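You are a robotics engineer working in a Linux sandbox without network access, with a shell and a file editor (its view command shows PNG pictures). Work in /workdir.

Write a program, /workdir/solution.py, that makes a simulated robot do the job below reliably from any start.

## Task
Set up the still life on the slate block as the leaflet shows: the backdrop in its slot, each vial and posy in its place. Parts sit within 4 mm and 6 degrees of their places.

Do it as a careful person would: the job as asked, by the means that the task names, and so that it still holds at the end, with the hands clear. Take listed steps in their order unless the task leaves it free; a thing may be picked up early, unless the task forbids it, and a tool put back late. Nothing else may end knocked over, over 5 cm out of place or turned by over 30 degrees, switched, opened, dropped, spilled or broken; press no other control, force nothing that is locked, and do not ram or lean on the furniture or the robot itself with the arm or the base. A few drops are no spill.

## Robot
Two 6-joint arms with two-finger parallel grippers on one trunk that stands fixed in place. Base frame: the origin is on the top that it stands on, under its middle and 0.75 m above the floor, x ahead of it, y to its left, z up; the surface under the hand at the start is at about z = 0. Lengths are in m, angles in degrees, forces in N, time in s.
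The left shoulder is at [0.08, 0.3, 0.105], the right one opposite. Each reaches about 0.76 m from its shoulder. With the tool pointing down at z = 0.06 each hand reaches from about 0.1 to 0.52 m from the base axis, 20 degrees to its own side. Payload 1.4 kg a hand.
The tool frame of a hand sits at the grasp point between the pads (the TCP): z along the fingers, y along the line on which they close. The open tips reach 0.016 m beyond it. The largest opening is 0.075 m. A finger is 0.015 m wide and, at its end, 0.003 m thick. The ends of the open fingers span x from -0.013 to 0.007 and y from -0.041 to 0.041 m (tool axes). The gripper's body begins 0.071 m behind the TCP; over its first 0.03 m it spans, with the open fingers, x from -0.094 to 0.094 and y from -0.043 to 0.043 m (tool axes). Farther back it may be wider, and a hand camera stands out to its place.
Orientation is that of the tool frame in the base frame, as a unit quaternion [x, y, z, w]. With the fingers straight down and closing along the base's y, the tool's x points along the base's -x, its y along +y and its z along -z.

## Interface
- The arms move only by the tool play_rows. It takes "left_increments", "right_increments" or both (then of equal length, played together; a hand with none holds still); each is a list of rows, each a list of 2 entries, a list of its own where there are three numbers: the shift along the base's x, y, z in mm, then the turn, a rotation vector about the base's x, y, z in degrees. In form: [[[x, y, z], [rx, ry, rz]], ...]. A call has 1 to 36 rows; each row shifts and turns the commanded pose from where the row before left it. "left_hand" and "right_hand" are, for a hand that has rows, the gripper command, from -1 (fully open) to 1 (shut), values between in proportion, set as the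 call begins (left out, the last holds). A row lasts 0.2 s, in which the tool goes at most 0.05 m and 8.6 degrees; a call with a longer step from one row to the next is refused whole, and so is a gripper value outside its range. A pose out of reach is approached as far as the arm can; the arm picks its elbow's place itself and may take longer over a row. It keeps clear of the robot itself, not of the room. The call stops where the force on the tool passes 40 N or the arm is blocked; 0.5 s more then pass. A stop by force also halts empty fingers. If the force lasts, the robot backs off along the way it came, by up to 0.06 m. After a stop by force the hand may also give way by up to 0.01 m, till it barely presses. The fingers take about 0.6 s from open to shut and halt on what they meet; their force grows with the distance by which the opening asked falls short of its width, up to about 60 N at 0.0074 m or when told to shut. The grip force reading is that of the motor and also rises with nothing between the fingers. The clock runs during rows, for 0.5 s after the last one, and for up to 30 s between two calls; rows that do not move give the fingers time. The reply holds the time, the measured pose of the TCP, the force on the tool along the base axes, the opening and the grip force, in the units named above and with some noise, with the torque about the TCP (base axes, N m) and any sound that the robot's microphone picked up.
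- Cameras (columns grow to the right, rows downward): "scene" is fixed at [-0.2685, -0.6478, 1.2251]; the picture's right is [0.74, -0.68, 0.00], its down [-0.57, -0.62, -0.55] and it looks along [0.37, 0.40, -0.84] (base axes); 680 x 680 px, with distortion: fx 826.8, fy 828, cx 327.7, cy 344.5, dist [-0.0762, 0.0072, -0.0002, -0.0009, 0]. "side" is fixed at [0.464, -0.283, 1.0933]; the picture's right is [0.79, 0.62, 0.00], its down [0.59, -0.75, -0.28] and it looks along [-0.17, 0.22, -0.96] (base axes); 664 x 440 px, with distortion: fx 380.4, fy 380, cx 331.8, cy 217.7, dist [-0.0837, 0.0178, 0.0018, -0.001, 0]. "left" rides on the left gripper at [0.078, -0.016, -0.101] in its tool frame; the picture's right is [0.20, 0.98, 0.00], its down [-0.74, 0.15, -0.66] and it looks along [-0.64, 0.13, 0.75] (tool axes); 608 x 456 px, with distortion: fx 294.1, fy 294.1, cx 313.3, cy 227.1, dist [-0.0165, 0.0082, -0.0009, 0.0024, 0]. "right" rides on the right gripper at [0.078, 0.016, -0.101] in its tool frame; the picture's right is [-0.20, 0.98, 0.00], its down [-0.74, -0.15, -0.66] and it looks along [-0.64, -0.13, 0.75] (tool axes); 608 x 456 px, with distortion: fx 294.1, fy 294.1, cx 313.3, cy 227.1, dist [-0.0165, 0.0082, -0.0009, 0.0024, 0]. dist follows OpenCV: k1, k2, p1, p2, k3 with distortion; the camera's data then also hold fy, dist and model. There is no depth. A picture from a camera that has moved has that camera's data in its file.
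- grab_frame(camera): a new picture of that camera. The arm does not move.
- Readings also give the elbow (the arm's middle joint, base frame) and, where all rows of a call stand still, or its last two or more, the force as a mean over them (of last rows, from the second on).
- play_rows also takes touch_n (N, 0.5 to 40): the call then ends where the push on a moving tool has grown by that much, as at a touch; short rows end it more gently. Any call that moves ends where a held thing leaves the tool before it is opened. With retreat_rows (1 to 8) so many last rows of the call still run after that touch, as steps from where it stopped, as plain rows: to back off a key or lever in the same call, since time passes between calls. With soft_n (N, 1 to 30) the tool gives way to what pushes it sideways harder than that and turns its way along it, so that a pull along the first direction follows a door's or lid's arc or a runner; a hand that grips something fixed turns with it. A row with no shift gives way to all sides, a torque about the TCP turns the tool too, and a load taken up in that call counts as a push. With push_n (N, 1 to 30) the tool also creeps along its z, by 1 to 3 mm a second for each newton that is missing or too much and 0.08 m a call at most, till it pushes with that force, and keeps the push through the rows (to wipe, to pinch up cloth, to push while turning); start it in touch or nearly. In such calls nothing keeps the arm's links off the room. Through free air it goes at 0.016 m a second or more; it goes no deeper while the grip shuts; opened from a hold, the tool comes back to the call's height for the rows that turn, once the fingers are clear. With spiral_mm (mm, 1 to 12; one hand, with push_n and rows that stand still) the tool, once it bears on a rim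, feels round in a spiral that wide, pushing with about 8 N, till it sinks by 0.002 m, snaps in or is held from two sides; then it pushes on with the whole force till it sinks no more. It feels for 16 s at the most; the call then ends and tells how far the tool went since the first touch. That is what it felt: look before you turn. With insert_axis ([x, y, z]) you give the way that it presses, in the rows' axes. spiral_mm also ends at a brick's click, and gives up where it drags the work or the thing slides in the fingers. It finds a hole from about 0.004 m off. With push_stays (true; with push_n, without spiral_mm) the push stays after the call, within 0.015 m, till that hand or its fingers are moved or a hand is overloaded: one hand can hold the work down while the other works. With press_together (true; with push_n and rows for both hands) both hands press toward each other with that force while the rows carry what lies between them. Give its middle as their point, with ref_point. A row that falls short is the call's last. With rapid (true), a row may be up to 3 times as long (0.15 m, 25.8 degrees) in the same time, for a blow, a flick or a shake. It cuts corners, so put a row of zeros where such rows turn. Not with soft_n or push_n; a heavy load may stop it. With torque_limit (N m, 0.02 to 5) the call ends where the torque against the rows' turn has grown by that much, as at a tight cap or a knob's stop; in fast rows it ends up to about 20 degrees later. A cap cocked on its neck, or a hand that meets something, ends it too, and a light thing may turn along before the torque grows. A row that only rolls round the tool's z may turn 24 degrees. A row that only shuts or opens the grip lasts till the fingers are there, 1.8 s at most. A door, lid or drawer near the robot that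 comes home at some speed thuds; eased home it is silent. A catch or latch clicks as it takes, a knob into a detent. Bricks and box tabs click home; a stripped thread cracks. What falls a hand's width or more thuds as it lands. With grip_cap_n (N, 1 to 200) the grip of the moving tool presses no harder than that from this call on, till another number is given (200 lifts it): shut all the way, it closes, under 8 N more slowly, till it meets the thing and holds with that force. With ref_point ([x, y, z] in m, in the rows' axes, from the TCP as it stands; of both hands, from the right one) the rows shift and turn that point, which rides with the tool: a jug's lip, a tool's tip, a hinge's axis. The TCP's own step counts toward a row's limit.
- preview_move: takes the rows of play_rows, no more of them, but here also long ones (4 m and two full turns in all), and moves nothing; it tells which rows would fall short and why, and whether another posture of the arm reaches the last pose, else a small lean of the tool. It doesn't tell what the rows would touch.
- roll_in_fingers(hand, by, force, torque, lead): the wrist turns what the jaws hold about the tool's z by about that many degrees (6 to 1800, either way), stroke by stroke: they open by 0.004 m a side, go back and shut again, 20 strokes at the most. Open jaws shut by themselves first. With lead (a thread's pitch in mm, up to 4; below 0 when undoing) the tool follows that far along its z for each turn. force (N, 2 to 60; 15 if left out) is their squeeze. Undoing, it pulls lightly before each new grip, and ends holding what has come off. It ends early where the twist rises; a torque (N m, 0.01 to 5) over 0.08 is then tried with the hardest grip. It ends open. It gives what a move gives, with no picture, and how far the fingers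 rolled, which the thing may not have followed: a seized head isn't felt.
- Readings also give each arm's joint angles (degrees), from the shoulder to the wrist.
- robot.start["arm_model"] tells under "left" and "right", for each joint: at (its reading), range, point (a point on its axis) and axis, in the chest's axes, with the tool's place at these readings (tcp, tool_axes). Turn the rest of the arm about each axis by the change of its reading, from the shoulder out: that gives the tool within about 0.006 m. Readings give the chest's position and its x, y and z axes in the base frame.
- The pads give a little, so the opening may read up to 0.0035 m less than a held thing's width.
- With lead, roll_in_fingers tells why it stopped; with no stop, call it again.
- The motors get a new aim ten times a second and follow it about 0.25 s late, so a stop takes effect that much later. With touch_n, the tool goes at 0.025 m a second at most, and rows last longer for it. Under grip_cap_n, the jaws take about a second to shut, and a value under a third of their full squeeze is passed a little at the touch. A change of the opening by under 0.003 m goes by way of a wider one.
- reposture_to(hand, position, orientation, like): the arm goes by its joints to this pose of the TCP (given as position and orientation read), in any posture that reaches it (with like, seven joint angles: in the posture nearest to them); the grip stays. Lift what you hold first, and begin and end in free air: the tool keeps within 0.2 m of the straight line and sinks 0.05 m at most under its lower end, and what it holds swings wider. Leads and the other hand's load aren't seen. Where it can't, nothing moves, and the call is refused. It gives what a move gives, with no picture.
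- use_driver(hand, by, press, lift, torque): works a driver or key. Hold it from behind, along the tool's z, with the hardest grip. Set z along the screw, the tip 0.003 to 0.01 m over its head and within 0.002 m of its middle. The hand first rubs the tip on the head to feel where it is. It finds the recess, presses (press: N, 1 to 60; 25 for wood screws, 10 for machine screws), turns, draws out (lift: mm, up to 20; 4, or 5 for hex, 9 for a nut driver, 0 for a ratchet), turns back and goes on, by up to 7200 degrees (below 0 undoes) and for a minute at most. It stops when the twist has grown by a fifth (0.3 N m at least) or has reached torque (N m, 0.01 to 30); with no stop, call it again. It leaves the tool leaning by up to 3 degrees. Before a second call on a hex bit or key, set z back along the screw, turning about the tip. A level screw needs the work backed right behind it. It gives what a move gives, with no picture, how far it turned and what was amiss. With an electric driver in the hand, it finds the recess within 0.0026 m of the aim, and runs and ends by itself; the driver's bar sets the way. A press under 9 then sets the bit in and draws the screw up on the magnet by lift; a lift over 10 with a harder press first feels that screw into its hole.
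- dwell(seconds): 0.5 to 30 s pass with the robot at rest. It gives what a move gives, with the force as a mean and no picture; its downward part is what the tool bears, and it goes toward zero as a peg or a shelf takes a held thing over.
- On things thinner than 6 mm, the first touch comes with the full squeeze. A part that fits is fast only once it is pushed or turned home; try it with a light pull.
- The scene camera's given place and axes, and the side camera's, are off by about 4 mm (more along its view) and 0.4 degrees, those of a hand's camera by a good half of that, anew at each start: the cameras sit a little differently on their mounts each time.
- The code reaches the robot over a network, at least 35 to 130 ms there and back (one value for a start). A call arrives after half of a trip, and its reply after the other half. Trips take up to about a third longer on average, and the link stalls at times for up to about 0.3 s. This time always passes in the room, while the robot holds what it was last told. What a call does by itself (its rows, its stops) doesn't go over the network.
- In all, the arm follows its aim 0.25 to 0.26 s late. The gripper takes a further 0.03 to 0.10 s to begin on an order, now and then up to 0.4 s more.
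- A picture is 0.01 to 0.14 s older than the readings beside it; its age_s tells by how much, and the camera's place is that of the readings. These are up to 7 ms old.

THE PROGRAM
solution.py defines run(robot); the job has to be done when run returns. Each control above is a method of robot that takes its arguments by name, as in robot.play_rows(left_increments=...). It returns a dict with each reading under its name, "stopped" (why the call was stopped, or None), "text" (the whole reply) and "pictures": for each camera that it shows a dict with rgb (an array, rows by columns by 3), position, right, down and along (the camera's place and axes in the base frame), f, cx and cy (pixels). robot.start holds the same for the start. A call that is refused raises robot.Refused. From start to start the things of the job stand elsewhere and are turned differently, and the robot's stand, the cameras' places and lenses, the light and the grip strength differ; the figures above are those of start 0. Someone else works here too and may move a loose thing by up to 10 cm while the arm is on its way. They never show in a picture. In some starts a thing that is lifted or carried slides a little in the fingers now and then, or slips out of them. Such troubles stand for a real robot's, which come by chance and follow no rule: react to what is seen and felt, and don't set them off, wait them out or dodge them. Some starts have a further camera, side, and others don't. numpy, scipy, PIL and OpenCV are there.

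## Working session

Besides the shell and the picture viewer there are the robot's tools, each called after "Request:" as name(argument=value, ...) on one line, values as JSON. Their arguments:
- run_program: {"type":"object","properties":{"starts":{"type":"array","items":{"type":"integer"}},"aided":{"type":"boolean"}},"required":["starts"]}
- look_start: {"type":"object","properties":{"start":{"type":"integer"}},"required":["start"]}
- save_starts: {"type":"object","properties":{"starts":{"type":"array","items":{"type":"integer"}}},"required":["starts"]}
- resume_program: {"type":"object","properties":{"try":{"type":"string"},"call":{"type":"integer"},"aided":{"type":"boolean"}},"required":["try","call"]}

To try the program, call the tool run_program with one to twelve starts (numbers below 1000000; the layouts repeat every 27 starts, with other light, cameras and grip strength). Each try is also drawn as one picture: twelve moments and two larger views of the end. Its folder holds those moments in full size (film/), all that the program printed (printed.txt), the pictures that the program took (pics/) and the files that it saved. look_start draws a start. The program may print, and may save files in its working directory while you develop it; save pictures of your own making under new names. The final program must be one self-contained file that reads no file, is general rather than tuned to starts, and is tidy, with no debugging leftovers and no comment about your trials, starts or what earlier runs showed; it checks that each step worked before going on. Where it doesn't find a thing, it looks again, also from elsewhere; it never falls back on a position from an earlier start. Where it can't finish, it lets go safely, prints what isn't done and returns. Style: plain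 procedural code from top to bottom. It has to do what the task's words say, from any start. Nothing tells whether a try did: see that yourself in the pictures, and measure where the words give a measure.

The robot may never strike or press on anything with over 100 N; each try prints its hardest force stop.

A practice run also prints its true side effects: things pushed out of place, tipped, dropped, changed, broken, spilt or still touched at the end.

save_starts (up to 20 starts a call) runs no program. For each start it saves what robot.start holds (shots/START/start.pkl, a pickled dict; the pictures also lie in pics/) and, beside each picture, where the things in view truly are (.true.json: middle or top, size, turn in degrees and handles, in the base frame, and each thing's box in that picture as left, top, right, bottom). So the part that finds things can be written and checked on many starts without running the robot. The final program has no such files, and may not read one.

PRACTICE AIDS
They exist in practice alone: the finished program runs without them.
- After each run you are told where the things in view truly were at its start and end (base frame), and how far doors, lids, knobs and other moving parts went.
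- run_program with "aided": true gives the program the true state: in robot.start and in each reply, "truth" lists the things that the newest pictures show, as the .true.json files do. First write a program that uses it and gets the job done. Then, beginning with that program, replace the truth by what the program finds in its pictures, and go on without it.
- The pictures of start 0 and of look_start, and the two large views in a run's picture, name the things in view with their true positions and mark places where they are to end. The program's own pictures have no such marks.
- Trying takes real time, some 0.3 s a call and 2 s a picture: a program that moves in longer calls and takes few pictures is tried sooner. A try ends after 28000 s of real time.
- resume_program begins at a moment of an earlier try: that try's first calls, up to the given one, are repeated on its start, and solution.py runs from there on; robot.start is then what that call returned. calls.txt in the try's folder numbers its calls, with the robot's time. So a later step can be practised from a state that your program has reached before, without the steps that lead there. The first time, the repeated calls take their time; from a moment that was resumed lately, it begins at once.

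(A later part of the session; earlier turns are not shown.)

```bash
cd /workdir && cat src/h_hand.py
```

```text
from g_map import *
# ---------------------------------------------------------------- taking, passing and setting down

# How a part may lie off its grip, in the tool's axes: held firmly, after a little slide, and after a long one.
FIRM_DOUBT = np.array([0.0015, 0.001, 0.0015, 0.012, 0.018, 0.012])
SLID_DOUBTS = ((0.008, 0.001, 0.008, 0.012, 0.1, 0.012), (0.02, 0.0015, 0.02, 0.015, 0.25, 0.015))
SQUEEZE = {"board": 200, "vial": 200, "posy": 12}


def squared(grip):
    """The grip as the shut fingers make it: the part midway between them and square to them."""
    grip = flat_frame(0, 0, np.pi / 2 - yaw_of(grip[:3, 1])) @ grip
    return frame(about(1, -np.arctan2(grip[0, 2], -grip[2, 2])) @ np.diag([-1.0, 1, -1]), grip[:3, 3] * [1, 0, 1])


def parked(job):
    return dict(job, q=PARKED)


def exit_of(choice):
    """The move, in the tool's frame, that frees the open fingers."""
    return inverse(choice["parts"][0] @ choice["grip"]) @ choice["away"]


def approach(job, hand, pose):
    """Brings the tool to a pose, looking shortly before it whether all things are still where they were."""
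    goal, room = joints_for(hand, pose)
    check(room > -0.02, f"the {hand} arm doesn't reach that far")
    postures = clear_way(job, hand, goal, 0.035)
    far = postures[np.linalg.norm((tool_pose(hand, postures) - pose)[:, :3, 3], axis=1) > 0.075]
    if len(far):
        travel(job, hand, far[-1])
        glance(job, [hand] + job["fixed"])
    travel(job, hand, goal)


def reach_and_grip(job, name, choice):
    hand, planned = choice["hand"], job["world"][name]
    set_fingers(job, hand, OPENING[kind_of(name)], 1)
    approach(job, hand, choice["away"])
    glance(job, [hand] + job["fixed"])
    change = job["world"][name] @ inverse(planned)
    target = change @ choice["parts"][0] @ choice["grip"]
    if np.linalg.norm((tool_of(job, hand) - change @ choice["away"])[:3, 3]) > 0.004:
        settle(job, hand, change @ choice["away"], 0.003)
    job["exit"][hand] = OPENING[kind_of(name)], exit_of(choice)
    check(not glide(job, hand, target), f"the {hand} hand was stopped on its way to the {title_of(name)}")
    settle(job, hand, target, 0.002, 1.2)
    set_fingers(job, hand, THICKNESS[kind_of(name)] + 0.005, 1)
    set_fingers(job, hand, 0.0, 4, grip_cap_n=SQUEEZE[kind_of(name)])
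    log("  gripped", name, "change", mm(target, choice["parts"][0] @ choice["grip"]), "width", job["width"][hand], "miss", mm(tool_of(job, hand), target))  # DEV
    job["held"][hand] = name, squared(inverse(job["world"][name]) @ tool_of(job, hand))
    job["done"].discard(name)
    carry_along(job, hand)


def let_go(job, hand, leave):
    name = job["held"].pop(hand)[0]
    job["exit"][hand] = LETTING_GO[kind_of(name)], leave
    set_fingers(job, hand, THICKNESS[kind_of(name)] + 0.003, 5)
    after_opening(job, hand, name)  # DEV
    set_fingers(job, hand, LETTING_GO[kind_of(name)], 2)
    check(not glide(job, hand, tool_of(job, hand) @ leave), f"the {hand} hand was stopped on leaving the {title_of(name)}")
    del job["exit"][hand]


def measure_grip(job, hand, wanted=0.0025):
    """Sees how the part now lies in the fingers; it counts as held firmly unless the pictures tell against that."""
    name, grip = job["held"][hand]
    for doubt in SLID_DOUBTS:
        expect(job, name, tool_of(job, hand) @ inverse(squared(grip)), doubt, squared(grip))
        verdict = inspect(job, name, 0 * UP, wanted)
        index = job["spots"][name]["index"]
        slide, spread = job["value"][index], job["spread"][np.ix_(index, index)]
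        log("  measured", name, verdict, "in tool", slide * MM, "sd", np.sqrt(np.diag(spread)) * MM, "chi", (slide @ np.linalg.solve(spread + np.diag(FIRM_DOUBT) ** 2, slide)).round(1), "true err", true_error(job, name))  # DEV
        if verdict > 0:
            if slide @ np.linalg.solve(spread + np.diag(FIRM_DOUBT) ** 2, slide) < 12:
                job["doubt"][index] = FIRM_DOUBT
                adjust(job)
                log("    firm", job["value"][index] * MM, "true err", true_error(job, name))  # DEV
            job["held"][hand] = name, inverse(job["world"][name]) @ tool_of(job, hand)
            return verdict
    carry_along(job, hand)
    return verdict


def watch(job, hand):
    along_pads = tool_of(job, hand)[:3, 0:3:2]
    view_closely(job, job["held"][hand][0], along_pads @ along_pads.T)


def show(job, hand):
    """Holds the part out in the open, to see how it lies in the fingers."""
    name, grip = job["held"][hand]
    park(job, OTHER[hand])
    yaw, lean = RANDOM.uniform(-1, 1, (2, 4000)) * [[np.pi], [0.6]]
    poses = frame(about(2, yaw) @ about(1, lean), RANDOM.uniform((0.15, -0.25, 0.06), (0.5, 0.25, 0.3), (4000, 3)))
    q, room = joints_for(hand, poses @ grip)
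    q, poses = q[room > 0.08], poses[room > 0.08]
    if len(q):
        gaps = clearance(hand, q, obstacles_for(job, hand, [name], 0.035), job["width"][hand], load_of(name, grip), 0.07)
        if gaps.max() > 0.03:
            travel(job, hand, q[np.argmax(gaps - 0.08 * abs(poses[:, 1, 3]))])
    watch(job, hand)
    measure_grip(job, hand, 0.0015)


def hand_over(job, giver):
    name, grip = job["held"][giver]
    plan = plan_handover(job, giver, name, squared(grip))
    log("HANDOVER", round(plan["score"], 3), gs(plan.get("grip", grip)))  # DEV
    check(plan["score"] > TIGHT, f"the {name} can't be passed to the other hand")
    travel(job, giver, joints_for(giver, plan["parts"][0] @ grip)[0])
    check(measure_grip(job, giver, 0.004) > 0, f"the {name} isn't seen in the {giver} hand")
    change = job["world"][name] @ inverse(plan["parts"][0])
    reach_and_grip(job, name, dict(plan, parts=change @ plan["parts"], away=change @ plan["away"]))
    let_go(job, giver, inverse(grip) @ shifted(grip, plan["leave"]))
    park(job, giver)


def put_down(job, hand, pose):
    name, grip = job["held"][hand]
    choice = rate(job, hand, name, pose, grip[None])[0]
    check(choice["score"] > 0, f"the {title_of(name)} can't be put down there")
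    approach(job, hand, choice["parts"][1] @ grip)
    measure_grip(job, hand, 0.004)
    grip = job["held"][hand][1]
    check(joints_for(hand, choice["parts"] @ grip)[1].min() > -0.02, f"the {title_of(name)} has slid too far in the fingers")
    settle(job, hand, shifted(choice["parts"][0], (0.026 if name == "board" else 0.012) * UP) @ grip, 0.003)
    glide(job, hand, shifted(choice["parts"][0], -0.001 * UP) @ grip, 0.003)
    log("  down", mm(job["world"][name], choice["parts"][0]), "true err", true_error(job, name))  # DEV
    let_go(job, hand, exit_of(choice))
    expect(job, name, pose)
    if inspect(job, name, middle_of(name), 0.002) < 1:
        del job["spots"][name]
    log("  put down", mm(job["world"][name], pose), "true err", true_error(job, name))  # DEV
    check(name in job["spots"], f"the {title_of(name)} isn't seen where it was put down")


# ---------------------------------------------------------------- setting a part in

# A part enters its opening edge first. An entry holds the opening's pose, that edge in the part's frame, and axes
# whose x and y point toward it. A step holds its rows; the edge's offset from the opening (x, y, z in mm); the part's
# lean toward x and y (degrees); and the push on the edge (x, y, z in N).

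def course(job, hand, entry, steps):
    """Row by row through the steps: the tool's poses, the leading edge's places and the pushes on it."""
    mouth, edge, axes = entry
    steps = np.array(steps, float)
    rows = np.array([np.interp(np.arange(1, steps[:, 0].sum() + 1), steps[:, 0].cumsum(), column) for column in steps.T[1:]]).T
    edges = mouth @ frame(turn(np.cross(UP, np.radians(rows[:, 3:6]) * [1, 1, 0] @ axes)), edge + 0.001 * rows[:, :3] @ axes)
    return edges @ frame(position=-edge) @ job["held"][hand][1], edges[:, :3, 3], rows[:, 5:] @ axes @ mouth[:3, :3].T


def lead(job, hand, entry, steps):
    """Bears the held part through the steps, and tells the offset at which its leading edge ends."""
    mouth, edge, axes = entry
    bear(job, hand, *course(job, hand, entry, steps))
    offset = 1000 * axes @ (apply(inverse(mouth) @ job["world"][job["held"][hand][0]], edge) - edge)
    DEV.setdefault("led", []).append(offset.round(1))  # DEV
    return offset


def poise(job, hand, mouth, start, leans):
    """Holds the part just over its opening, by an entry and one of the leans that leave the arm room."""
    name, options = job["held"][hand][0], []
    obstacles = obstacles_for(job, hand, [name])
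    for lean in 8 * leans:
        if name == "board":
            axes = np.diag([*RANDOM.choice((-1, 1), 2), 1.0])
            entry = mouth, np.array([BOARD_HALF, BOARD_THICK / 2, 0]) @ axes, axes
        else:
            axes = about(2, RANDOM.uniform(0, 2 * np.pi))
            entry = mouth, THICKNESS[kind_of(name)] / 2 * axes[0], axes
        poses, edges, _ = course(job, hand, entry, [(1, *start, *lean, 0, 0, 0), (1, 0, 0, -8, *lean, 0, 0, 0)])
        room = room_score(hand, *joints_for(hand, poses), obstacles, job["width"][hand])
        options.append((min(room, 0.008) * (1 - 0.15 * leans.index(lean)), entry, lean, poses[0], edges[0]))
    room, entry, lean, pose, edge = max(options, key=lambda option: option[0])
    check(room > 0, f"there is no room to offer the {title_of(name)} to its place")
    glide(job, hand, pose)
    settle(job, hand, pose, 0.002, 1.2, apply(inverse(pose), edge))
    DEV["led"] = [lean, np.sign(apply(job["held"][hand][1], (-.044, 0, -.166))[0] * entry[1][0]), (1000 * entry[2] @ (apply(inverse(mouth) @ job["world"][name], entry[1]) - entry[1])).round(1)]  # DEV
    return entry, lean


def rubbing(depth, lean, down, around):
    """Steps that press the edge down and push it round in a growing spiral."""
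    return [(1, 0, 0, -depth, *lean, *around * (0.3 + 0.03 * k) * (about(2, k * np.pi / 4)[:2, 0] + [lean[0] / 30, 0]), -down)
            for k in range(24)]


def offer_board(job, hand, mouth):
    """Lands a corner beside the slot, creeps it in, slides it to the slot's end and levels the board."""
    entry, lean = poise(job, hand, mouth, (-6, -2, 5), [(4, 9), (4, 6), (4, 2), (2.5, 2)])
    offset = lead(job, hand, entry, [(0, -6, -2, 5, *lean, 0, 0, 0), (4, -6, -2, -1, *lean, 0, 0, 0), (4, -6, -2, -3, *lean, 0, 0, -1.5)])
    for push in (0.5, 1, 1.5, 2.1, 2.8):
        if offset[2] > -3.5 and offset[1] < 4:
            offset = lead(job, hand, entry, [(0, -6, 0, -3, *lean, 0, 0, -1.5), (3, -6, 0, -3, *lean, 0, push, -1.5),
                                             (3, -6, 0, -3, *lean, 0, push, -1.5), (2, -6, 0, -4, *lean, 0, 0, -1.5),
                                             (4, -6, 0, -4, *lean, 0, 0, -1.5)])
    tilted = lean[0], 0
    offset = lead(job, hand, entry, [(0, -6, 0, -4, *lean, 0, 0, -1.5), (7, -6, 0, -7, *tilted, 0, 0, -1.2), (3, -5, 0, -8, *tilted, 0, 0, -0.8)])
    if offset[2] < -3.5 and abs(offset[1]) < 6:
        lead(job, hand, entry, [(0, -5, 0, -8, *tilted, 0, 0, -0.6), (7, 3, 0, -9, *tilted, 0.6, 0, -0.4),
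                                (10, 2, 0, -10, 1, 0, 0.6, 0, 0), (5, 1, 0, -14, 0, 0, 0.3, 0, 0), (3, 0, 0, -14, 0, 0, 0, 0, 0)])


def offer_vial(job, hand, mouth):
    """Dips the foot's edge into the hole, rubs till it is centred and rights the vial."""
    entry, lean = poise(job, hand, mouth, (-1.2, 0, 5), [(8, 0), (5, 0), (1, 0)])
    offset = lead(job, hand, entry, [(0, -1.2, 0, 5, *lean, 0, 0, 0), (4, -1.2, 0, -1, *lean, 0, 0, 0), (4, -1.2, 0, -3, *lean, 0, 0, -2.6)])
    if offset[2] > -6:
        lead(job, hand, entry, rubbing(3, lean, 2.6, 1.9))
    offset = lead(job, hand, entry, [(0, 0, 0, -3, *lean, 0.7, 0, -2.6), (10, 0, 0, -8, 0, 0, 0.7, 0, -2.6), (3, 0, 0, -12, 0, 0, 0, 0, -1)])
    if offset[2] > -8:
        lead(job, hand, entry, rubbing(5, (0, 0), 2.6, 2.2) + [(4, 0, 0, -12, 0, 0, 0, 0, -1)])


def offer_posy(job, hand, mouth):
    """Lowers the stem's end lightly into the vial, feeling round for the mouth if it lands on the rim."""
    entry, lean = poise(job, hand, mouth, (0, 0, 6), [(4, 0), (2, 0), (0, 0)])
    offset = lead(job, hand, entry, [(0, 0, 0, 6, *lean, 0, 0, 0), (5, 0, 0, -1, *lean, 0, 0, 0), (6, 1, 0, -5, *lean, 0, 0, -0.4)])
    if offset[2] > -4:
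        lead(job, hand, entry, rubbing(3, lean, 0.8, 0.6))
    lead(job, hand, entry, [(0, 1, 0, -5, *lean, 0, 0, -0.4), (9, 0, 0, -12, 0, 0, 0, 0, 0), (3, 0, 0, -12, 0, 0, 0, 0, 0)])


def entered(job, name, mouth):
    foot = apply(inverse(mouth), job["world"][name][:3, 3])
    return foot[2] < -0.0065 and np.hypot(*foot[:2]) < 0.007


def lower(job, hand, poses, leave):
    """Lowers a part that has entered its opening through these poses, and lets it go at rest."""
    name, grip = job["held"][hand]
    steps, end = [job["world"][name], *poses], poses[-1]
    line = np.concatenate([blend(a, b, int(np.linalg.norm((a - b)[:3, 3]) / 0.003) + 2) for a, b in zip(steps, steps[1:])] + [[end] * 4])
    bear(job, hand, line @ grip, line[:, :3, 3], -UP * (name not in POSIES))
    if name not in POSIES and job["world"][name][2, 3] > end[2, 3] + 0.003:
        lead(job, hand, (end, 0 * UP, np.eye(3)), rubbing(0, (0, 0), 2.5, 1)[8:] + [(4, 0, 0, 0, 0, 0, 0, 0, -1)])
    log("  deep", (six_of(inverse(end) @ job["world"][name]) * MM).round(1))  # DEV
    check(job["world"][name][2, 3] < end[2, 3] + 0.009, f"the {title_of(name)} jams on its way in")
    end = before_opening(job, hand, name, end)  # DEV
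    settle(job, hand, end @ grip, 0.01, 1.1)
    log("  rest", (six_of(inverse(end) @ job["world"][name]) * MM).round(1), "true off", true_offset(name))  # DEV
    let_go(job, hand, leave)
    review(job, name)


def set_in(job, hand, choice):
    name, grip = job["held"][hand]
    above = choice["parts"][-1]
    mouth = above @ frame(position=-HOVER * UP)
    higher = shifted(above, np.outer((0.022, 0.015, 0.008, 0), UP)) @ grip
    room = room_score(hand, *joints_for(hand, higher[None]), obstacles_for(job, hand, [name]), job["width"][hand])
    approach(job, hand, higher[np.minimum(room, 0.008).argmax()])
    watch(job, hand)
    for attempt in range(4):
        measure_grip(job, hand, 0.002 if attempt == 2 else 0.0035)
        if not attempt: save(job, name)  # DEV
        {"board": offer_board, "vial": offer_vial, "posy": offer_posy}[kind_of(name)](job, hand, mouth)
        log("OFFER", name, int(entered(job, name, mouth)), *DEV["led"], "true off", true_offset(name))  # DEV
        if entered(job, name, mouth) and measure_grip(job, hand, 0.01) >= 0 and entered(job, name, shifted(mouth, 0.003 * UP)):
            return lower(job, hand, choice["parts"][-2::-1], exit_of(choice))
        rise(job, hand, above[2, 3] - job["world"][name][2, 3])
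    check(False, f"the {title_of(name)} doesn't go into its place")


def rise(job, hand, height):
    name = job["held"][hand][0]
    check(not glide(job, hand, shifted(tool_of(job, hand), height * UP), 0.005), f"the {title_of(name)} doesn't come free")


def review(job, name):
    """Measures how a part stands in its place; it is done only if it is seen there."""
    job["done"].discard(name)
    expect(job, name, place_of(name, job["world"]["block"]), SEATED_DOUBT[kind_of(name)])
    try:
        verdict = inspect(job, name, middle_of(name), 0.001 if name in ("board", "pink") else 0.002)
    finally:
        del job["spots"][name]
    log("REVIEW", name, verdict, (1000 * off_place(job, name) @ job["world"]["block"][:3, :3]).round(1), "true", true_offset(name))  # DEV
    check(verdict > 0, f"the {title_of(name)} isn't seen in its place")
    job["done"].add(name)


def straighten(job, name):
    """Grips a part that leans or stands high in its place, and sets it down again, upright."""
    grips, dislike = grips_of(name)
    choices = [choice for hand in HANDS for choice in rate(parked(job), hand, name, job["world"][name], grips)]
    merit = np.minimum(scores_of(choices), ROOMY) + np.tile(0.03 * grips[:, 2, 3] - dislike, 2)
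    choice = choices[np.argmax(merit * RANDOM.uniform(0.85, 1, len(merit)))]
    job["straightened"][name] += 1
    log("STRAIGHTEN", name, round(choice["score"], 3), choice.get("hand"), gs(choice.get("grip", grips[0])))  # DEV
    if choice["score"] > 0.005:
        hand = choice["hand"]
        park(job, OTHER[hand])
        reach_and_grip(job, name, choice)
        place = place_of(name, job["world"]["block"])
        spin = yaw_of((inverse(place) @ job["world"][name])[:3, 0])
        lower(job, hand, [place @ flat_frame(0, 0, np.pi * round(spin / np.pi) if name == "board" else spin)], exit_of(choice))


def bring(job, name):
    """Brings a part to its place, or to where it can be taken by a better grip."""
    score, choice, spot = plan_transfer(parked(job), name)
    check(score > 0, f"no grip brings the {title_of(name)} to its place")
    hand = next(iter(job["held"]), None) or choice["hand"]
    log("PLAN", name, round(score, 3), hand, "held" if job["held"] else gs(choice["grip"]), None if spot is None else spot[:3, 3])  # DEV
    park(job, OTHER[hand])
    if not job["held"]:
        reach_and_grip(job, name, choice)
        if name == "board":
            job["world"]["holder"] = holder_of(job["world"][name])
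        rise(job, hand, 0.03)
    if spot is not None:
        return put_down(job, hand, spot)
    for passes in range(4):
        choice = rate(parked(job), hand, name, place_of(name, job["world"]["block"]), job["held"][hand][1][None], True)[0]
        if choice["score"] > 0.4 * score or name != "board" or passes == 3:
            break
        hand_over(job, hand)
        hand = OTHER[hand]
    check(choice["score"] > 0, f"the {title_of(name)} can't be set in with this grip")
    set_in(job, hand, choice)
```

```bash
cd /workdir && cat src/g_map.py
```

```text
from d_see import *
from f_move import *
# ---------------------------------------------------------------- one estimate of arms, cameras and things

# What is unknown of an arm: its joints' offsets, play and sag, its camera's mount and its foot.
ARM_DOUBT = 0.001 * np.array([9, 9, 9, 35, 35, 35, 2, 1, 1, 1, 1, 1.3, 0.01, 1.3, 1, 12, 10, 4, 0.01, 3, 1, 2, 2, 2,
                              2.2, 2.2, 2.2, 3.5, 3.5, 3.5, 6, 4, 4, 8, 12, 7])
MOUNT_PART, STAND_PART = slice(24, 30), slice(30, 36)
FIXED_CAMERA_DOUBT = np.array([0.004, 0.004, 0.007, 0.007, 0.007, 0.007])
HAND_VIEW_DOUBT = np.array([0.0004] * 3 + [0.0015] * 3)
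RESTING_DOUBT = {"block": (0.01, 0.01, 1e-5, 1e-5, 1e-5, 0.06), "board": (0.01, 0.01, 0.0005, 0.02, 0.002, 0.08),
                 "vial": (0.01, 0.01, 0.0003, 0.002, 0.002, 1e-5), "lying": (0.001, 0.01, 0.01, 0.06, 0.015, 1e-5)}
SEATED_DOUBT = {"board": (0.001, 0.0005, 0.003, 0.035, 0.02, 0.003), "vial": (0.0005, 0.0005, 0.008, 0.01, 0.01, 1e-5),
                "posy": (0.0013, 0.0013, 0.005, 0.03, 0.03, 1e-5)}


def new_unknowns(job, doubt):
    doubt, first = np.array(doubt, float), len(job["value"])
    job["value"], job["doubt"] = np.r_[job["value"], 0 * doubt], np.r_[job["doubt"], doubt]
    job["spread"] = block_diag(job["spread"], np.diag(doubt ** 2))
    return first + np.arange(len(doubt))


def expect(job, name, pose, doubt=None, hinge=np.eye(4)):
    """From now on the thing is taken to be near this pose: resting on the table, or within a doubt about a hinge."""
    if doubt is None:
        doubt, hinge = RESTING_DOUBT[kind_of(name) if pose[2, 2] > 0.5 else "lying"], frame(position=middle_of(name))
    job["world"][name] = pose
    job["spots"][name] = {"pose": pose, "hinge": hinge, "index": new_unknowns(job, doubt)}


def spot_pose(job, spot):
    return spot["pose"] @ spot["hinge"] @ nudge(job["value"][spot["index"]]) @ inverse(spot["hinge"])


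def camera_pose(view, values):
    name = view["name"]
    if name not in HANDS:
        return view["read"] @ nudge(values)
    foot = frame(position=FOOT[name])
    tool = motor_pose(name, view["angles"] + joint_error(name, view["angles"], view["trend"], values))
    return foot @ nudge(values[..., STAND_PART]) @ inverse(foot) @ tool @ view["mount"] @ nudge(values[..., MOUNT_PART] + values[..., len(ARM_DOUBT):])


def take_view(job, name, picture=None):
    view = make_view(name, picture or job["robot"].grab_frame(camera=name)["pictures"][name])
    view["index"] = job["index"][name]
    view["gripped"] = {part: job["width"][hand] for hand, (part, _) in job["held"].items()}
    if name in HANDS:
        view["index"] = np.r_[view["index"], new_unknowns(job, HAND_VIEW_DOUBT)]
        view["angles"], view["trend"] = motor_angles(name, view["read"] @ inverse(MOUNT[name])), job["trend"][name]
        view["mount"] = MOUNT[name]
    values = job["value"][view["index"]]
    view["pose"] = camera_pose(view, values)
    view["slopes"] = six_of(inverse(view["pose"]) @ camera_pose(view, values + 1e-6 * np.eye(len(values)))).T / 1e-6
    mask_robot(view, job["q"], job["width"], MOUNT[name] @ nudge(values[MOUNT_PART]) if name in HANDS else None)
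    for old in job["views"][:-40]:
        del old["rgb"], old["free"]
    job["views"] = job["views"][-40:] + [view]
    return view


def slopes_of(view, spot, seen):
    """How a thing's pose before a camera changes with the unknowns, and which these are."""
    return np.hstack([adjoint(spot["hinge"]), -adjoint(inverse(seen)) @ view["slopes"]]), np.r_[spot["index"], view["index"]]


def blockers_for(job, names):
    return [solid for other, pose in job["world"].items() if other not in (*names, "table", "unseen") for solid in solids(other, pose)]


def sight(job, view, name):
    """Looks for a thing where it is expected: 1 if it is there (and noted), -1 if not, 0 if the view can't tell."""
    spot, pose, blockers = job["spots"][name], job["world"][name], blockers_for(job, [name])
    slopes, index = slopes_of(view, spot, inverse(view["pose"]) @ pose)
    spread = slopes @ job["spread"][np.ix_(index, index)] @ slopes.T + np.diag([0.0005] * 3 + [0.003] * 3) ** 2
    local = apply(inverse(view["pose"]) @ pose, middle_of(name))
    if local[2] < 0.3 * np.linalg.norm(local) or match([view], name, pose[None], 0.004)[1][0] < 0.1:
        return 0
    starts = [pose]
    if np.sqrt(np.trace(spread[:3, :3])) * view["f"][0] / local[2] > 2:
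        starts.append(search([view], name, pose[None], 2 * np.linalg.cholesky(spread), gap=0.008)[0])
    found = max((fit(view, name, pose, 4 * spread, blockers, start) for start in starts), key=lambda f: f["hits"] * f["share"])
    job.setdefault("log", []).append((name, view, found))  # DEV
    if found["visible"] < (50 if name in ("block", "board") else 15):
        return 0
    if found["share"] < 0.55:
        return -1 if found["share"] < 0.4 else 0
    seen = inverse(view["pose"]) @ found["pose"]
    depth = np.r_[local @ seen[:3, :3] * {"vial": 0.03, "posy": 0.15}.get(kind_of(name), 0.003), 0, 0, 0]
    nod = adjoint(frame(position=middle_of(name)))[:, 3:] @ np.cross(unit(local) @ seen[:3, :3], UP) * 0.1 * (name in COLUMN)
    flaws = adjoint(frame(position=middle_of(name))) * ([0.1] * 3 + [8 if name in COLUMN else 1] * 3) * local[2] / view["f"][0]
    noise = np.outer(depth, depth) + np.outer(nod, nod) + flaws @ flaws.T
    weight = found["information"] @ np.linalg.inv(np.eye(6) + noise @ found["information"])
    job["sightings"].append({"view": view, "spot": spot, "seen": seen, "weight": weight, "rest": found["rest"],
                             "hits": found["hits"], "trust": 1.0})
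    job["sightings"][-1]["name"] = name  # DEV
    return 1


def adjust(job):
    """Solves for all unknowns so that they best explain all sightings; those that don't agree lose their trust."""
    value = job["value"]
    for round_ in range(3):
        matrix, pull = np.diag(job["doubt"] ** -2), value / job["doubt"] ** 2
        for note in job["sightings"]:
            view, spot = note["view"], note["spot"]
            if "slopes" not in note:
                note["slopes"], note["index"] = slopes_of(view, spot, note["seen"])
            miss = note["slopes"] @ value[note["index"]]
            if "rgb" in view:
                note["base"] = six_of(inverse(view["pose"] @ note["seen"]) @ spot_pose(job, spot)) + note["rest"] - miss
            miss = miss + note["base"]
            if round_:
                note["trust"] = 1 / (1 + miss @ note["weight"] @ miss / 16)
            weighted = note["trust"] * note["slopes"].T @ note["weight"]
            matrix[np.ix_(note["index"], note["index"])] += weighted @ note["slopes"]
            pull[note["index"]] += weighted @ miss
        value -= np.linalg.solve(matrix, pull)
        for view in job["views"]:
            view["pose"] = camera_pose(view, value[view["index"]])
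    job["spread"] = np.linalg.inv(matrix)
    job["world"].update({name: spot_pose(job, spot) for name, spot in job["spots"].items()})
    for hand in HANDS:
        foot = frame(position=FOOT[hand])
        STAND[hand] = foot @ nudge(arm_values(job, hand)[STAND_PART]) @ inverse(foot)
        JOINT_OFFSET[hand] = arm_values(job, hand)[:6]
    take_readings(job, job["reply"])


def look(job, camera):
    """Takes a picture and tells for each thing whether it is where it is expected."""
    view = take_view(job, camera)
    verdicts = {name: sight(job, view, name) for name in job["spots"]}
    if 1 in verdicts.values():
        adjust(job)
    for note in job["sightings"]:
        for name in verdicts:
            if note["view"] is view and note["spot"] is job["spots"][name] and note["trust"] < 0.12:
                verdicts[name] = -1
    return verdicts


def glance(job, cameras, sought=None):
    """Tells how far these cameras agree that the sought thing is there; any other thing that has gone is a trouble."""
    verdicts = [look(job, camera) for camera in cameras]
    totals = {name: sum(verdict[name] for verdict in verdicts) for name in job["spots"]}
    gone = [name for name in totals if totals[name] < 0 and name != sought]
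    for name in gone:
        del job["spots"][name]
    check(not gone, "no longer seen where it was: " + ", ".join(map(title_of, gone)))
    return totals.get(sought)


def find(job, name, views, more=()):
    """Searches the views for a thing anywhere on the table or in further poses; the one whose outline fits best counts."""
    best, most = None, 0
    for pose, doubt in [(find_anywhere(views, name, job["world"]["table"])[0], None), *more]:
        trial = dict(job, world=dict(job["world"]), spots=dict(job["spots"]), sightings=[])
        expect(trial, name, pose, doubt)
        if name == "block":
            trial["world"].update({part: place_of(part, pose) for part in job["done"]})
        if name == "board" and doubt is None:
            trial["world"]["holder"] = holder_of(pose)
        verdicts = [sight(trial, view, name) for view in views]
        hits = sum(note["hits"] for note in trial["sightings"])
        if verdicts.count(1) >= max(2, verdicts.count(-1) + 1) and hits > most:
            best, most = trial, hits
    if best:
        job.update(best, sightings=job["sightings"] + best["sightings"])
        adjust(job)
    return best is not None


def viewpoints(job, hand, names, points, near, far):
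    """Postures from which a hand's camera sees these points of things: the postures, the eyes and the share in sight."""
    count, middle = 12000, np.mean(points, 0)
    along = unit(RANDOM.normal(size=(count, 3)))
    along[:, 2] = -abs(along[:, 2])
    right = unit(np.cross(RANDOM.normal(size=(count, 3)), along))
    axes = np.stack([right, np.cross(along, right), along], -1)
    cameras = frame(axes @ about(1, RANDOM.uniform(-0.4, 0.4, count)) @ about(0, RANDOM.uniform(-0.45, -0.25, count)),
                    middle - along * RANDOM.uniform(near, far, (count, 1)))
    q, room = joints_for(hand, cameras @ inverse(MOUNT[hand]))
    q, cameras = q[room > 0.06][:1500], cameras[room > 0.06][:1500]
    if len(q):
        clear = clearance(hand, q, obstacles_for(job, hand, berth=0.06 if job["held"] else 0.035), job["width"][hand]) > 0.03
        q, cameras = q[clear], cameras[clear]
    eyes = cameras[:, :3, 3]
    x, y, z = np.moveaxis((points - eyes[:, None]) @ cameras[:, :3, :3], -1, 0)
    in_picture = (abs(x) < 0.93 * z) & (y > -0.7 * z) & (y < np.maximum(-0.2 * z, abs(x) - 0.45 * z))
    unhidden = in_sight(eyes[:, None], points, blockers_for(job, names) + body_solids(hand, job["q"][OTHER[hand]]))
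    return q, eyes, (in_picture & unhidden).mean(1)


def outline_points(job, name):
    points = np.vstack([stroke_[0] for stroke_ in rough_outline(name)])
    return apply(job["world"][name], points[points[:, 2] < (0.125 if name in POSIES else 1)])


def free_hands(job):
    return [hand for hand in HANDS if hand not in job["held"]]


def doubt_at(job, name, point):
    """The covariance of a point of a thing, in the base's axes; height counts less."""
    spot = job["spots"][name]
    slopes = np.diag([1, 1, 0.5]) @ job["world"][name][:3, :3] @ adjoint(shifted(spot["hinge"], -point))[:3]
    return slopes @ job["spread"][np.ix_(spot["index"], spot["index"])] @ slopes.T


def view_closely(job, name, doubt):
    """Brings a free hand's camera near a part, to look across the way in which it is in doubt; lists the hand that went."""
    base, points = VIAL_OF.get(name, "block"), outline_points(job, name)
    if np.linalg.norm(off_place(job, name)) < 0.15:
        points = np.vstack([points, outline_points(job, base)[::3]])
    options = []
    for hand, (near, far) in itertools.product(free_hands(job), ((0.16, 0.38), (0.38, 0.65))):
        q, eyes, share = viewpoints(job, hand, [name, base], points, near, far)
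        offsets = eyes - points.mean(0)
        merit = (3 * share - 2 * (unit(offsets) @ doubt * unit(offsets)).sum(1) / np.trace(doubt) - 3 * np.linalg.norm(offsets, axis=1)
                 - (name in COLUMN) * unit(offsets)[:, 2] ** 2 - 0.3 * np.linalg.norm((q - job["q"][hand]) * JOINT_LEVER, axis=1))
        options += [(merit[k] + RANDOM.uniform(0, 0.2), hand, q[k]) for k in np.flatnonzero(share > 0.4)]
    if not options:
        return []
    _, hand, posture = max(options, key=lambda option: option[0])
    return [hand] if try_travel(job, hand, posture) else []


def inspect(job, name, point, wanted):
    """Looks at a part, also from nearer, till a point of it is known to so many metres; above 0 if it is where expected."""
    middle = apply(job["world"][name], middle_of(name))
    cameras = [camera for camera in free_hands(job) + job["fixed"] + list(job["held"])
               if camera not in HANDS or unit(apply(inverse(tool_of(job, camera) @ MOUNT[camera]), middle))[2] > 0.55]
    verdict = glance(job, cameras, name)
    for _ in range(2):
        doubt = doubt_at(job, name, point)
        log("    inspect", name, verdict, np.sqrt(np.linalg.eigvalsh(doubt)[-1]).round(4))  # DEV
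        if verdict < 1 or np.linalg.eigvalsh(doubt)[-1] > wanted ** 2:
            verdict += glance(job, view_closely(job, name, doubt), name)
    return verdict


def off_place(job, name):
    return apply(job["world"][name], middle_of(name)) - apply(place_of(name, job["world"]["block"]), middle_of(name))


def survey(job):
    """Finds the table and all things from high up, looking again from elsewhere for those not seen at first."""
    for camera in job["fixed"]:
        take_view(job, camera, job["robot"].start["pictures"][camera])
    table = find_table(job["views"])[0]
    for hand in HANDS:
        lift_clear(job, hand, table)
    for hand, inward in zip(HANDS, (-1, 1)):
        set_fingers(job, hand, 0.03, 1)
        for angle in (1.2, 0.6, 0.0):
            try_travel(job, hand, LOOKOUT + inward * np.array([angle, 0, 0, 0, 0, 1.7]))
            for camera in [hand] + job["fixed"] * (angle > 1):
                take_view(job, camera)
    job["world"]["unseen"] = np.eye(4)
    for _ in range(6):
        if find_all(job):
            del job["world"]["unseen"]
            return
        look_around(job)
    check(False, "not found: " + ", ".join(name for name in THINGS if name not in job["world"]))


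def find_all(job):
    views, fixed = job["views"], [view for view in job["views"] if view["name"] not in HANDS]
    job["world"]["table"] = find_table(views)[0]
    if "block" not in job["spots"] and not (find(job, "block", fixed) and anchor(job, views) or find(job, "block", views)):
        return False
    job["world"]["table"] = find_table(views)[0]
    for name in ("leaflet", "rest"):
        job["world"][name] = find_anywhere(views, name, job["world"]["table"])[0]
    return all([name in job["spots"] or find(job, name, views) for name in THINGS])


def anchor(job, views):
    for view in views:
        if view["name"] in HANDS and sight(job, view, "block") > 0:
            adjust(job)
    return True


def look_around(job, near=None):
    """More pictures of the table, or of the part of it near a point, with both hands and the fixed cameras."""
    for hand in 2 * free_hands(job):
        point = FOOT[hand] + RANDOM.uniform((0.1, -0.3, 0), (0.5, 0.3, 0)) if near is None else (near + RANDOM.normal(0, 0.05, 3)) * [1, 1, 0]
        q, eyes, share = viewpoints(job, hand, THINGS, point[None] + 0.04 * UP, 0.3, 0.6)
        if len(q) and try_travel(job, hand, q[np.argmax(share + unit(eyes - point)[:, 2])]):
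            look(job, hand)
    for camera in job["fixed"]:
        look(job, camera)


def calibrate(job):
    """Views the block and the board from very different postures, which shows how each arm is off."""
    for hand in HANDS:
        used = [job["q"][hand]]
        for name in ("block", "board", "block", "block", "orange", "block", "teal", "block", "block"):
            for near, far in ((0.2, 0.33), (0.3, 0.5)):
                q, _, share = viewpoints(job, hand, [name], outline_points(job, name), near + 0.06 * (name == "board"), far)
                q = q[share > 0.65]
                if len(q) > 15:
                    apart = np.linalg.norm((q[:, None] - np.array(used)) * [1, 1, 1, 1, 1, 0.6], axis=2)
                    used.append(q[np.argmax(apart.min(1) - 0.25 * apart[:, -1])])
                    try_travel(job, hand, used[-1])
                    look(job, hand)
                    break
        park(job, hand)
    job["sightings"] = []
    expect(job, "block", job["world"]["block"], [1e-5] * 6)
    for view in job["views"]:
        for name in THINGS:
            sight(job, view, name)
    adjust(job)
    for name in ("table", "leaflet", "rest"):
        job["world"][name] = search(job["views"], name, job["world"][name][None], np.diag([0.02, 0.02, 0, 0, 0, 0.05]))[0]
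    job["world"]["holder"] = holder_of(job["world"]["board"])


def begin(robot):
    job = {"robot": robot, "fixed": [name for name in robot.start["pictures"] if name not in HANDS],
           "value": np.zeros(0), "doubt": np.zeros(0), "spread": np.zeros((0, 0)), "index": {},
           "views": [], "sightings": [], "spots": {}, "world": {}, "held": {}, "exit": {}, "done": set(), "mishaps": 0,
           "straightened": dict.fromkeys(THINGS, 0),
           "read": {}, "q": {}, "width": {}, "trend": {hand: np.zeros(6) for hand in HANDS},
           "droop": {hand: np.zeros(6) for hand in HANDS}}
    for hand in HANDS:
        STAND[hand], JOINT_OFFSET[hand] = np.eye(4), np.zeros(6)
        job["index"][hand] = new_unknowns(job, ARM_DOUBT)
    for camera in job["fixed"]:
        job["index"][camera] = new_unknowns(job, FIXED_CAMERA_DOUBT)
    take_readings(job, robot.start)
    job["aim"] = dict(job["read"])
    return job
```

```bash
cd /workdir && cat src/i_run.py dev.py tmp/x5.py ed.py build.py
```

```text
from h_hand import *
# ---------------------------------------------------------------- the job

STEPS = (("board",), VIALS, POSIES)
WELL_PLACED = 0.003
MOST_STRAIGHTENINGS, MOST_MISHAPS, MOST_ROUNDS = 7, 10, 90


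def lost_things(job):
    known = {*job["spots"], *job["done"], *(name for name, _ in job["held"].values())}
    return [name for name in THINGS if name not in known]


def find_lost(job, views):
    """Searches these views for what has been moved or has fallen; tells whether everything is known again."""
    table = job["world"]["table"]
    for name in lost_things(job):
        if name == "block":
            found = find_anywhere(views, name, table)[0]
            more = [(job["world"][name], None), (found @ flat_frame(0, 0, np.pi), None)]
        else:
            more = [(place_of(name, job["world"]["block"]), SEATED_DOUBT[kind_of(name)])]
            more += [(pose, None) for pose in (find_fallen(views, name, table) if name in COLUMN else ())]
        if find(job, name, views, more):
            log("FOUND", name, job["world"][name][:3, 3] * 1000, job["world"][name][:3, 2], "true err", true_error(job, name))  # DEV
            if name == "block":
                job["world"].update({part: place_of(part, job["world"][name]) for part in job["done"]})
            elif np.linalg.norm(off_place(job, name)) < 0.015:
                del job["spots"][name]
                job["done"].add(name)
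    return not lost_things(job)


def follow_bystanders(job):
    """Notes where the leaflet and the stem rest are now, should the newest pictures show them moved."""
    views = list({view["name"]: view for view in job["views"]}.values())
    for name in ("leaflet", "rest"):
        old = job["world"][name]
        pose, score = search(views, name, old @ level_poses(grid((-0.12, 0.13), (-0.12, 0.13), 0.012), (-20, -10, 0, 10, 20)),
                             np.diag([0.01, 0.01, 0, 0, 0, 0.1]))
        log("  bystander", name, round(score, 2), match(views, name, old[None], 0.008)[0].round(2), mm(pose, old)[[0, 1, 5]])  # DEV
        if score > 2 * match(views, name, old[None], 0.008)[0][0] + 0.1:
            job["world"][name] = pose


def look_for_lost(job):
    cameras = job["fixed"] + list(HANDS)
    if lost_things(job):
        glance(job, cameras)
    return find_lost(job, job["views"][-len(cameras):])


def back_off(job, hand):
    """Lifts a held part clear, or takes an empty hand away from what it was at and parks it."""
    if hand in job["held"]:
        name, grip = job["held"][hand]
        for _ in range(4):
            if clearance(hand, job["q"][hand], obstacles_for(job, hand, [name]), job["width"][hand], load_of(name, grip))[0] < 0:
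                rise(job, hand, 0.025)
        return
    if hand in job["exit"]:
        width, leave = job["exit"].pop(hand)
        set_fingers(job, hand, width)
        q, room = joints_for(hand, tool_of(job, hand) @ leave)
        if room > -0.05 and clearance(hand, q, obstacles_for(job, hand, lost_things(job)), width)[0] > -0.003:
            glide(job, hand, tool_of(job, hand) @ leave)
    park(job, hand)


def drop_lost_holds(job):
    job["held"] = {hand: hold for hand, hold in job["held"].items() if holding(job, hand)}


def recover(job):
    """After a trouble: gets the hands clear and finds again, also from elsewhere, what is not where it was."""
    take_readings(job, job["robot"].dwell(seconds=1.5))
    drop_lost_holds(job)
    look_for_lost(job)
    for hand in sorted(HANDS, key=lambda hand: hand in job["exit"]):
        back_off(job, hand)
    first = job["views"][-1]["number"]
    if not look_for_lost(job):
        job["world"]["unseen"] = np.eye(4)
        try:
            for near in [job["world"][lost_things(job)[0]][:3, 3]] * 2 + [None] * 2:
                look_around(job, near)
                if find_lost(job, [view for view in job["views"] if view["number"] > first]):
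                    break
        finally:
            del job["world"]["unseen"]
    check(not lost_things(job), "not found: " + ", ".join(map(title_of, lost_things(job))))
    for hand in job["held"]:
        show(job, hand)


def crooked_parts(job):
    return [name for name in THINGS if name in job["done"] and job["straightened"][name] < MOST_STRAIGHTENINGS
            and np.linalg.norm(off_place(job, name) * [1, 1, 0.3 if name in POSIES else 0.7]) > WELL_PLACED]


def work_on(job):
    """Does the next piece of the job; tells whether nothing is left to do."""
    waiting = next(filter(None, ([name for name in names if name not in job["done"]] for names in STEPS)), [])
    if job["held"]:
        bring(job, next(iter(job["held"].values()))[0])
    elif crooked_parts(job):
        straighten(job, crooked_parts(job)[0])
    elif waiting:
        follow_bystanders(job)
        bring(job, next_part(parked(job), waiting) if len(waiting) > 1 else waiting[0])
    else:
        for hand in HANDS:
            park(job, hand)
        for name in ("board",) + POSIES:
            review(job, name)
        return not crooked_parts(job)
    if waiting and set(waiting) <= set(VIALS) & job["done"]:
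        review(job, "board")
    return False


def put_away(job):
    """Puts down whatever is still held, and parks the hands."""
    drop_lost_holds(job)
    for hand in sorted(HANDS, key=lambda hand: hand in job["exit"]):
        back_off(job, hand)
        if hand in job["held"]:
            name, grip = job["held"][hand]
            poses = [shifted(job["world"]["holder"], 0.006 * UP)] if name == "board" else free_spots(job, name, 80)
            put_down(job, hand, max(poses, key=lambda pose: rate(job, hand, name, pose, grip[None])[0]["score"]))
            park(job, hand)


def attempt(job, action):
    """Runs an action; gives its result and the trouble that ended it, if any."""
    try:
        return action(job), None
    except (RuntimeError, job["robot"].Refused) as trouble:
        log("TROUBLE", trouble, [f.name for f in traceback.extract_tb(trouble.__traceback__)][1:-1]); save(job, "trouble")  # DEV
        print(trouble)
        return None, trouble


def run(robot):
    robot = Wrap(robot)  # DEV
    job = begin(robot)
    trouble = attempt(job, survey)[1] or attempt(job, calibrate)[1]
    save(job, "cal")  # DEV
    most_done = 0
    for _ in range(MOST_ROUNDS if not lost_things(job) else 0):
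        trouble = trouble and attempt(job, recover)[1]
        finished, trouble = (False, trouble) if trouble else attempt(job, work_on)
        job["mishaps"] = 0 if len(job["done"]) > most_done else job["mishaps"] + bool(trouble)
        most_done = max(most_done, len(job["done"]))
        if finished or job["mishaps"] > MOST_MISHAPS:
            break
    for _ in range(3):
        if not attempt(job, put_away)[1]:
            break
    missing = [title_of(name) for name in THINGS[1:] if name not in job["done"] or np.hypot(*off_place(job, name)[:2]) > 0.004]
    print("Not in its place: " + ", ".join(missing) if missing else "The still life is set up.")
    log("END", *[(name, true_offset(name)) for name in THINGS[1:]]); save(job, "end")  # DEV
import resource, pickle, time, os, traceback
np.set_printoptions(precision=2,suppress=True,linewidth=190)
DEV={'calls':0,'n':0}
def log(*a):
    with open('dev.txt','a') as f: print('[%d %.0fs cpu%.0f]'%(DEV['calls'],DEV.get('clock',0),time.process_time()),*a,file=f)
class Wrap:
    def __init__(s,r): s.r=r; s.start=r.start; s.Refused=r.Refused
    def __getattr__(s,k):
        def f(**kw):
            out=getattr(s.r,k)(**kw); DEV['calls']+=1; DEV['clock']=out.get('clock',DEV.get('clock',0))
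            if out.get('truth'): DEV['truth']=out['truth']
            with open('calls.pkl','ab') as g: pickle.dump((DEV['calls'],k,kw,{a:b for a,b in out.items() if a!='pictures'}),g)
            if out.get('stopped'): log('STOPPED',out['stopped'])
            return out
        return f
_make_view=make_view
def make_view(name,picture):
    v=_make_view(name,picture); DEV['n']+=1; os.makedirs('v',exist_ok=True)
    v['file']='v/%03d_%s.png'%(DEV['n'],name); v['call']=DEV['calls']; v['dir']=os.getcwd()
    cv2.imwrite(v['file'],np.asarray(picture['rgb'],np.uint8)[...,::-1]); return v
_mask=mask_robot
def mask_robot(view,joints,widths,mount):
    view['robot']=(dict(joints),dict(widths),mount); _mask(view,joints,widths,mount); DEV.setdefault('views',[]).append(view)
def save(job,tag):
    maps=[(v,{k:v.pop(k) for k in('rgb','free') if k in v}) for v in DEV['views']]
    pickle.dump(({k:x for k,x in job.items() if k!='robot'},STAND,JOINT_OFFSET,DEV),open('job_%03d_%s.pkl'%(DEV['calls'],tag),'wb'))
    for v,m in maps: v.update(m)
    log('saved',tag,'MB',resource.getrusage(0).ru_maxrss//1024)
def revive(v):
    v['rgb']=cv2.imread(v['dir']+'/'+v['file'])[...,::-1].copy(); v['number']=next(VIEW_NUMBERS); _mask(v,*v['robot'])
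def restore(robot,path):
    job,a,b,c=pickle.load(open(path,'rb')); STAND.update(a); JOINT_OFFSET.update(b); DEV.update(c); job['robot']=robot
    for v in job['views']: revive(v)
    if robot: take_readings(job,{k:v for k,v in robot.start.items() if k!='pictures'}) if 'left_position' in robot.start else None
    return job
_sight=sight
def sight(job,view,name):
    n=len(job.get('log',[])); r=_sight(job,view,name)
    if len(job.get('log',[]))>n:
        f=job['log'][-1][2]; f['verdict']=r
        with open('sight.txt','a') as g: print(DEV['calls'],view['file'],name,r,f['hits'],f['visible'],file=g)
    return r
MM=np.array([1e3]*3+[57.3]*3)
def mm(a,b): return np.r_[(a-b)[:3,3]*1e3,np.degrees(turn_vector(a[:3,:3]@b[:3,:3].T))].round(1)
def gs(g): return '(%d,%d,%d)'%(g[0,3]*1000,g[2,3]*1000,round(np.degrees(np.arctan2(g[0,2],-g[2,2]))))
TRUE={'slate block':'block','backdrop board':'board','short glass vial':'green','medium glass vial':'blue','tall glass vial':'orange','pink dried posy':'pink','teal dried posy':'teal','yellow dried posy':'yellow'}
def _true(name):
    T={TRUE.get(t['name']):t for t in DEV.get('truth',[])}
    if 'block' in T: DEV['tblock']=T['block']
    if name not in T or 'tblock' not in DEV: return None
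    b=DEV['tblock']; return apply(inverse(flat_frame(*b['centre'][:2],np.radians(b['yaw']))),T[name]['centre']),T[name].get('tilt')
def true_offset(name):
    t=_true(name)
    return t and '%s tilt %s'%(((t[0]-apply(place_of(name,np.eye(4)),middle_of(name)))*1000).round(1),t[1])
def true_error(job,name):
    t=_true(name)
    return t and '%s tilt %.1f/%s'%(((apply(inverse(job['world']['block'])@job['world'][name],middle_of(name))-t[0])*1000).round(1),np.degrees(np.arccos(min(1,job['world'][name][2,2]))),t[1])
def before_opening(job,hand,name,end): return end
def after_opening(job,hand,name): pass
# board release recipes
XR=np.random.default_rng()
def before_opening(job,hand,name,end):
    if name!='board': return end
    z,wall,cage=XR.choice((-1,1.5)),int(XR.random()<.3),int(XR.random()<.5); s=XR.choice((-1,1))*wall
    DEV['recipe']=(float(z),wall,cage); end=end@frame(about(0,-s*np.radians(.35)),(0,s*.001,z/1000)); DEV['cage']=end@job['held'][hand][1]
    return end
def after_opening(job,hand,name):
    if name=='board' and 'cage' in DEV:
        pose=DEV.pop('cage'); a=true_offset(name); m=(six_of(inverse(pose)@tool_of(job,hand))*MM).round(1)
        if DEV['recipe'][2]: settle(job,hand,pose,.0013,1.1)
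        log('RECIPE',DEV['recipe'],gs(inverse(job['world'][name])@tool_of(job,hand)),m[1],a,(six_of(inverse(pose)@tool_of(job,hand))*MM).round(1)[1],true_offset(name))
_crooked=crooked_parts
def crooked_parts(job):
    return _crooked(job) or ['board']*('board' in job['done'] and job['straightened']['board']<3)
MOST_STRAIGHTENINGS=9
def sub(f,*pairs):
    s=open('/workdir/src/'+f).read()
    for a,b in pairs:
        assert s.count(a)>=1,(f,a); s=s.replace(a,b)
    open('/workdir/src/'+f,'w').write(s)
def fn(f,name,text):
    s=open('/workdir/src/'+f).read()+'\n\n'
    i=s.index('\ndef '+name+'(')+1; j=s.index('\n\n\n',i)+3
    s=s[:i]+(text.strip('\n')+'\n\n\n' if text.strip() else '')+s[j:]
    open('/workdir/src/'+f,'w').write(s.rstrip('\n')+'\n')
import glob,re,sys
parts=[]
for f in sorted(glob.glob('/workdir/src/[a-z]_*.py')):
    s=re.sub(r'^from [a-z]_\w+ import \*\n','',open(f).read(),flags=re.M)
    if len(sys.argv)==1: s=re.sub(r'^.*# DEV\n','',s,flags=re.M)
    parts.append(s.strip('\n'))
for f in sys.argv[1:]: parts.append(open(f).read())
open('/workdir/solution.py','w').write('\n\n\n'.join(parts)+'\n')
compile(open('/workdir/solution.py').read(),'solution.py','exec')
```

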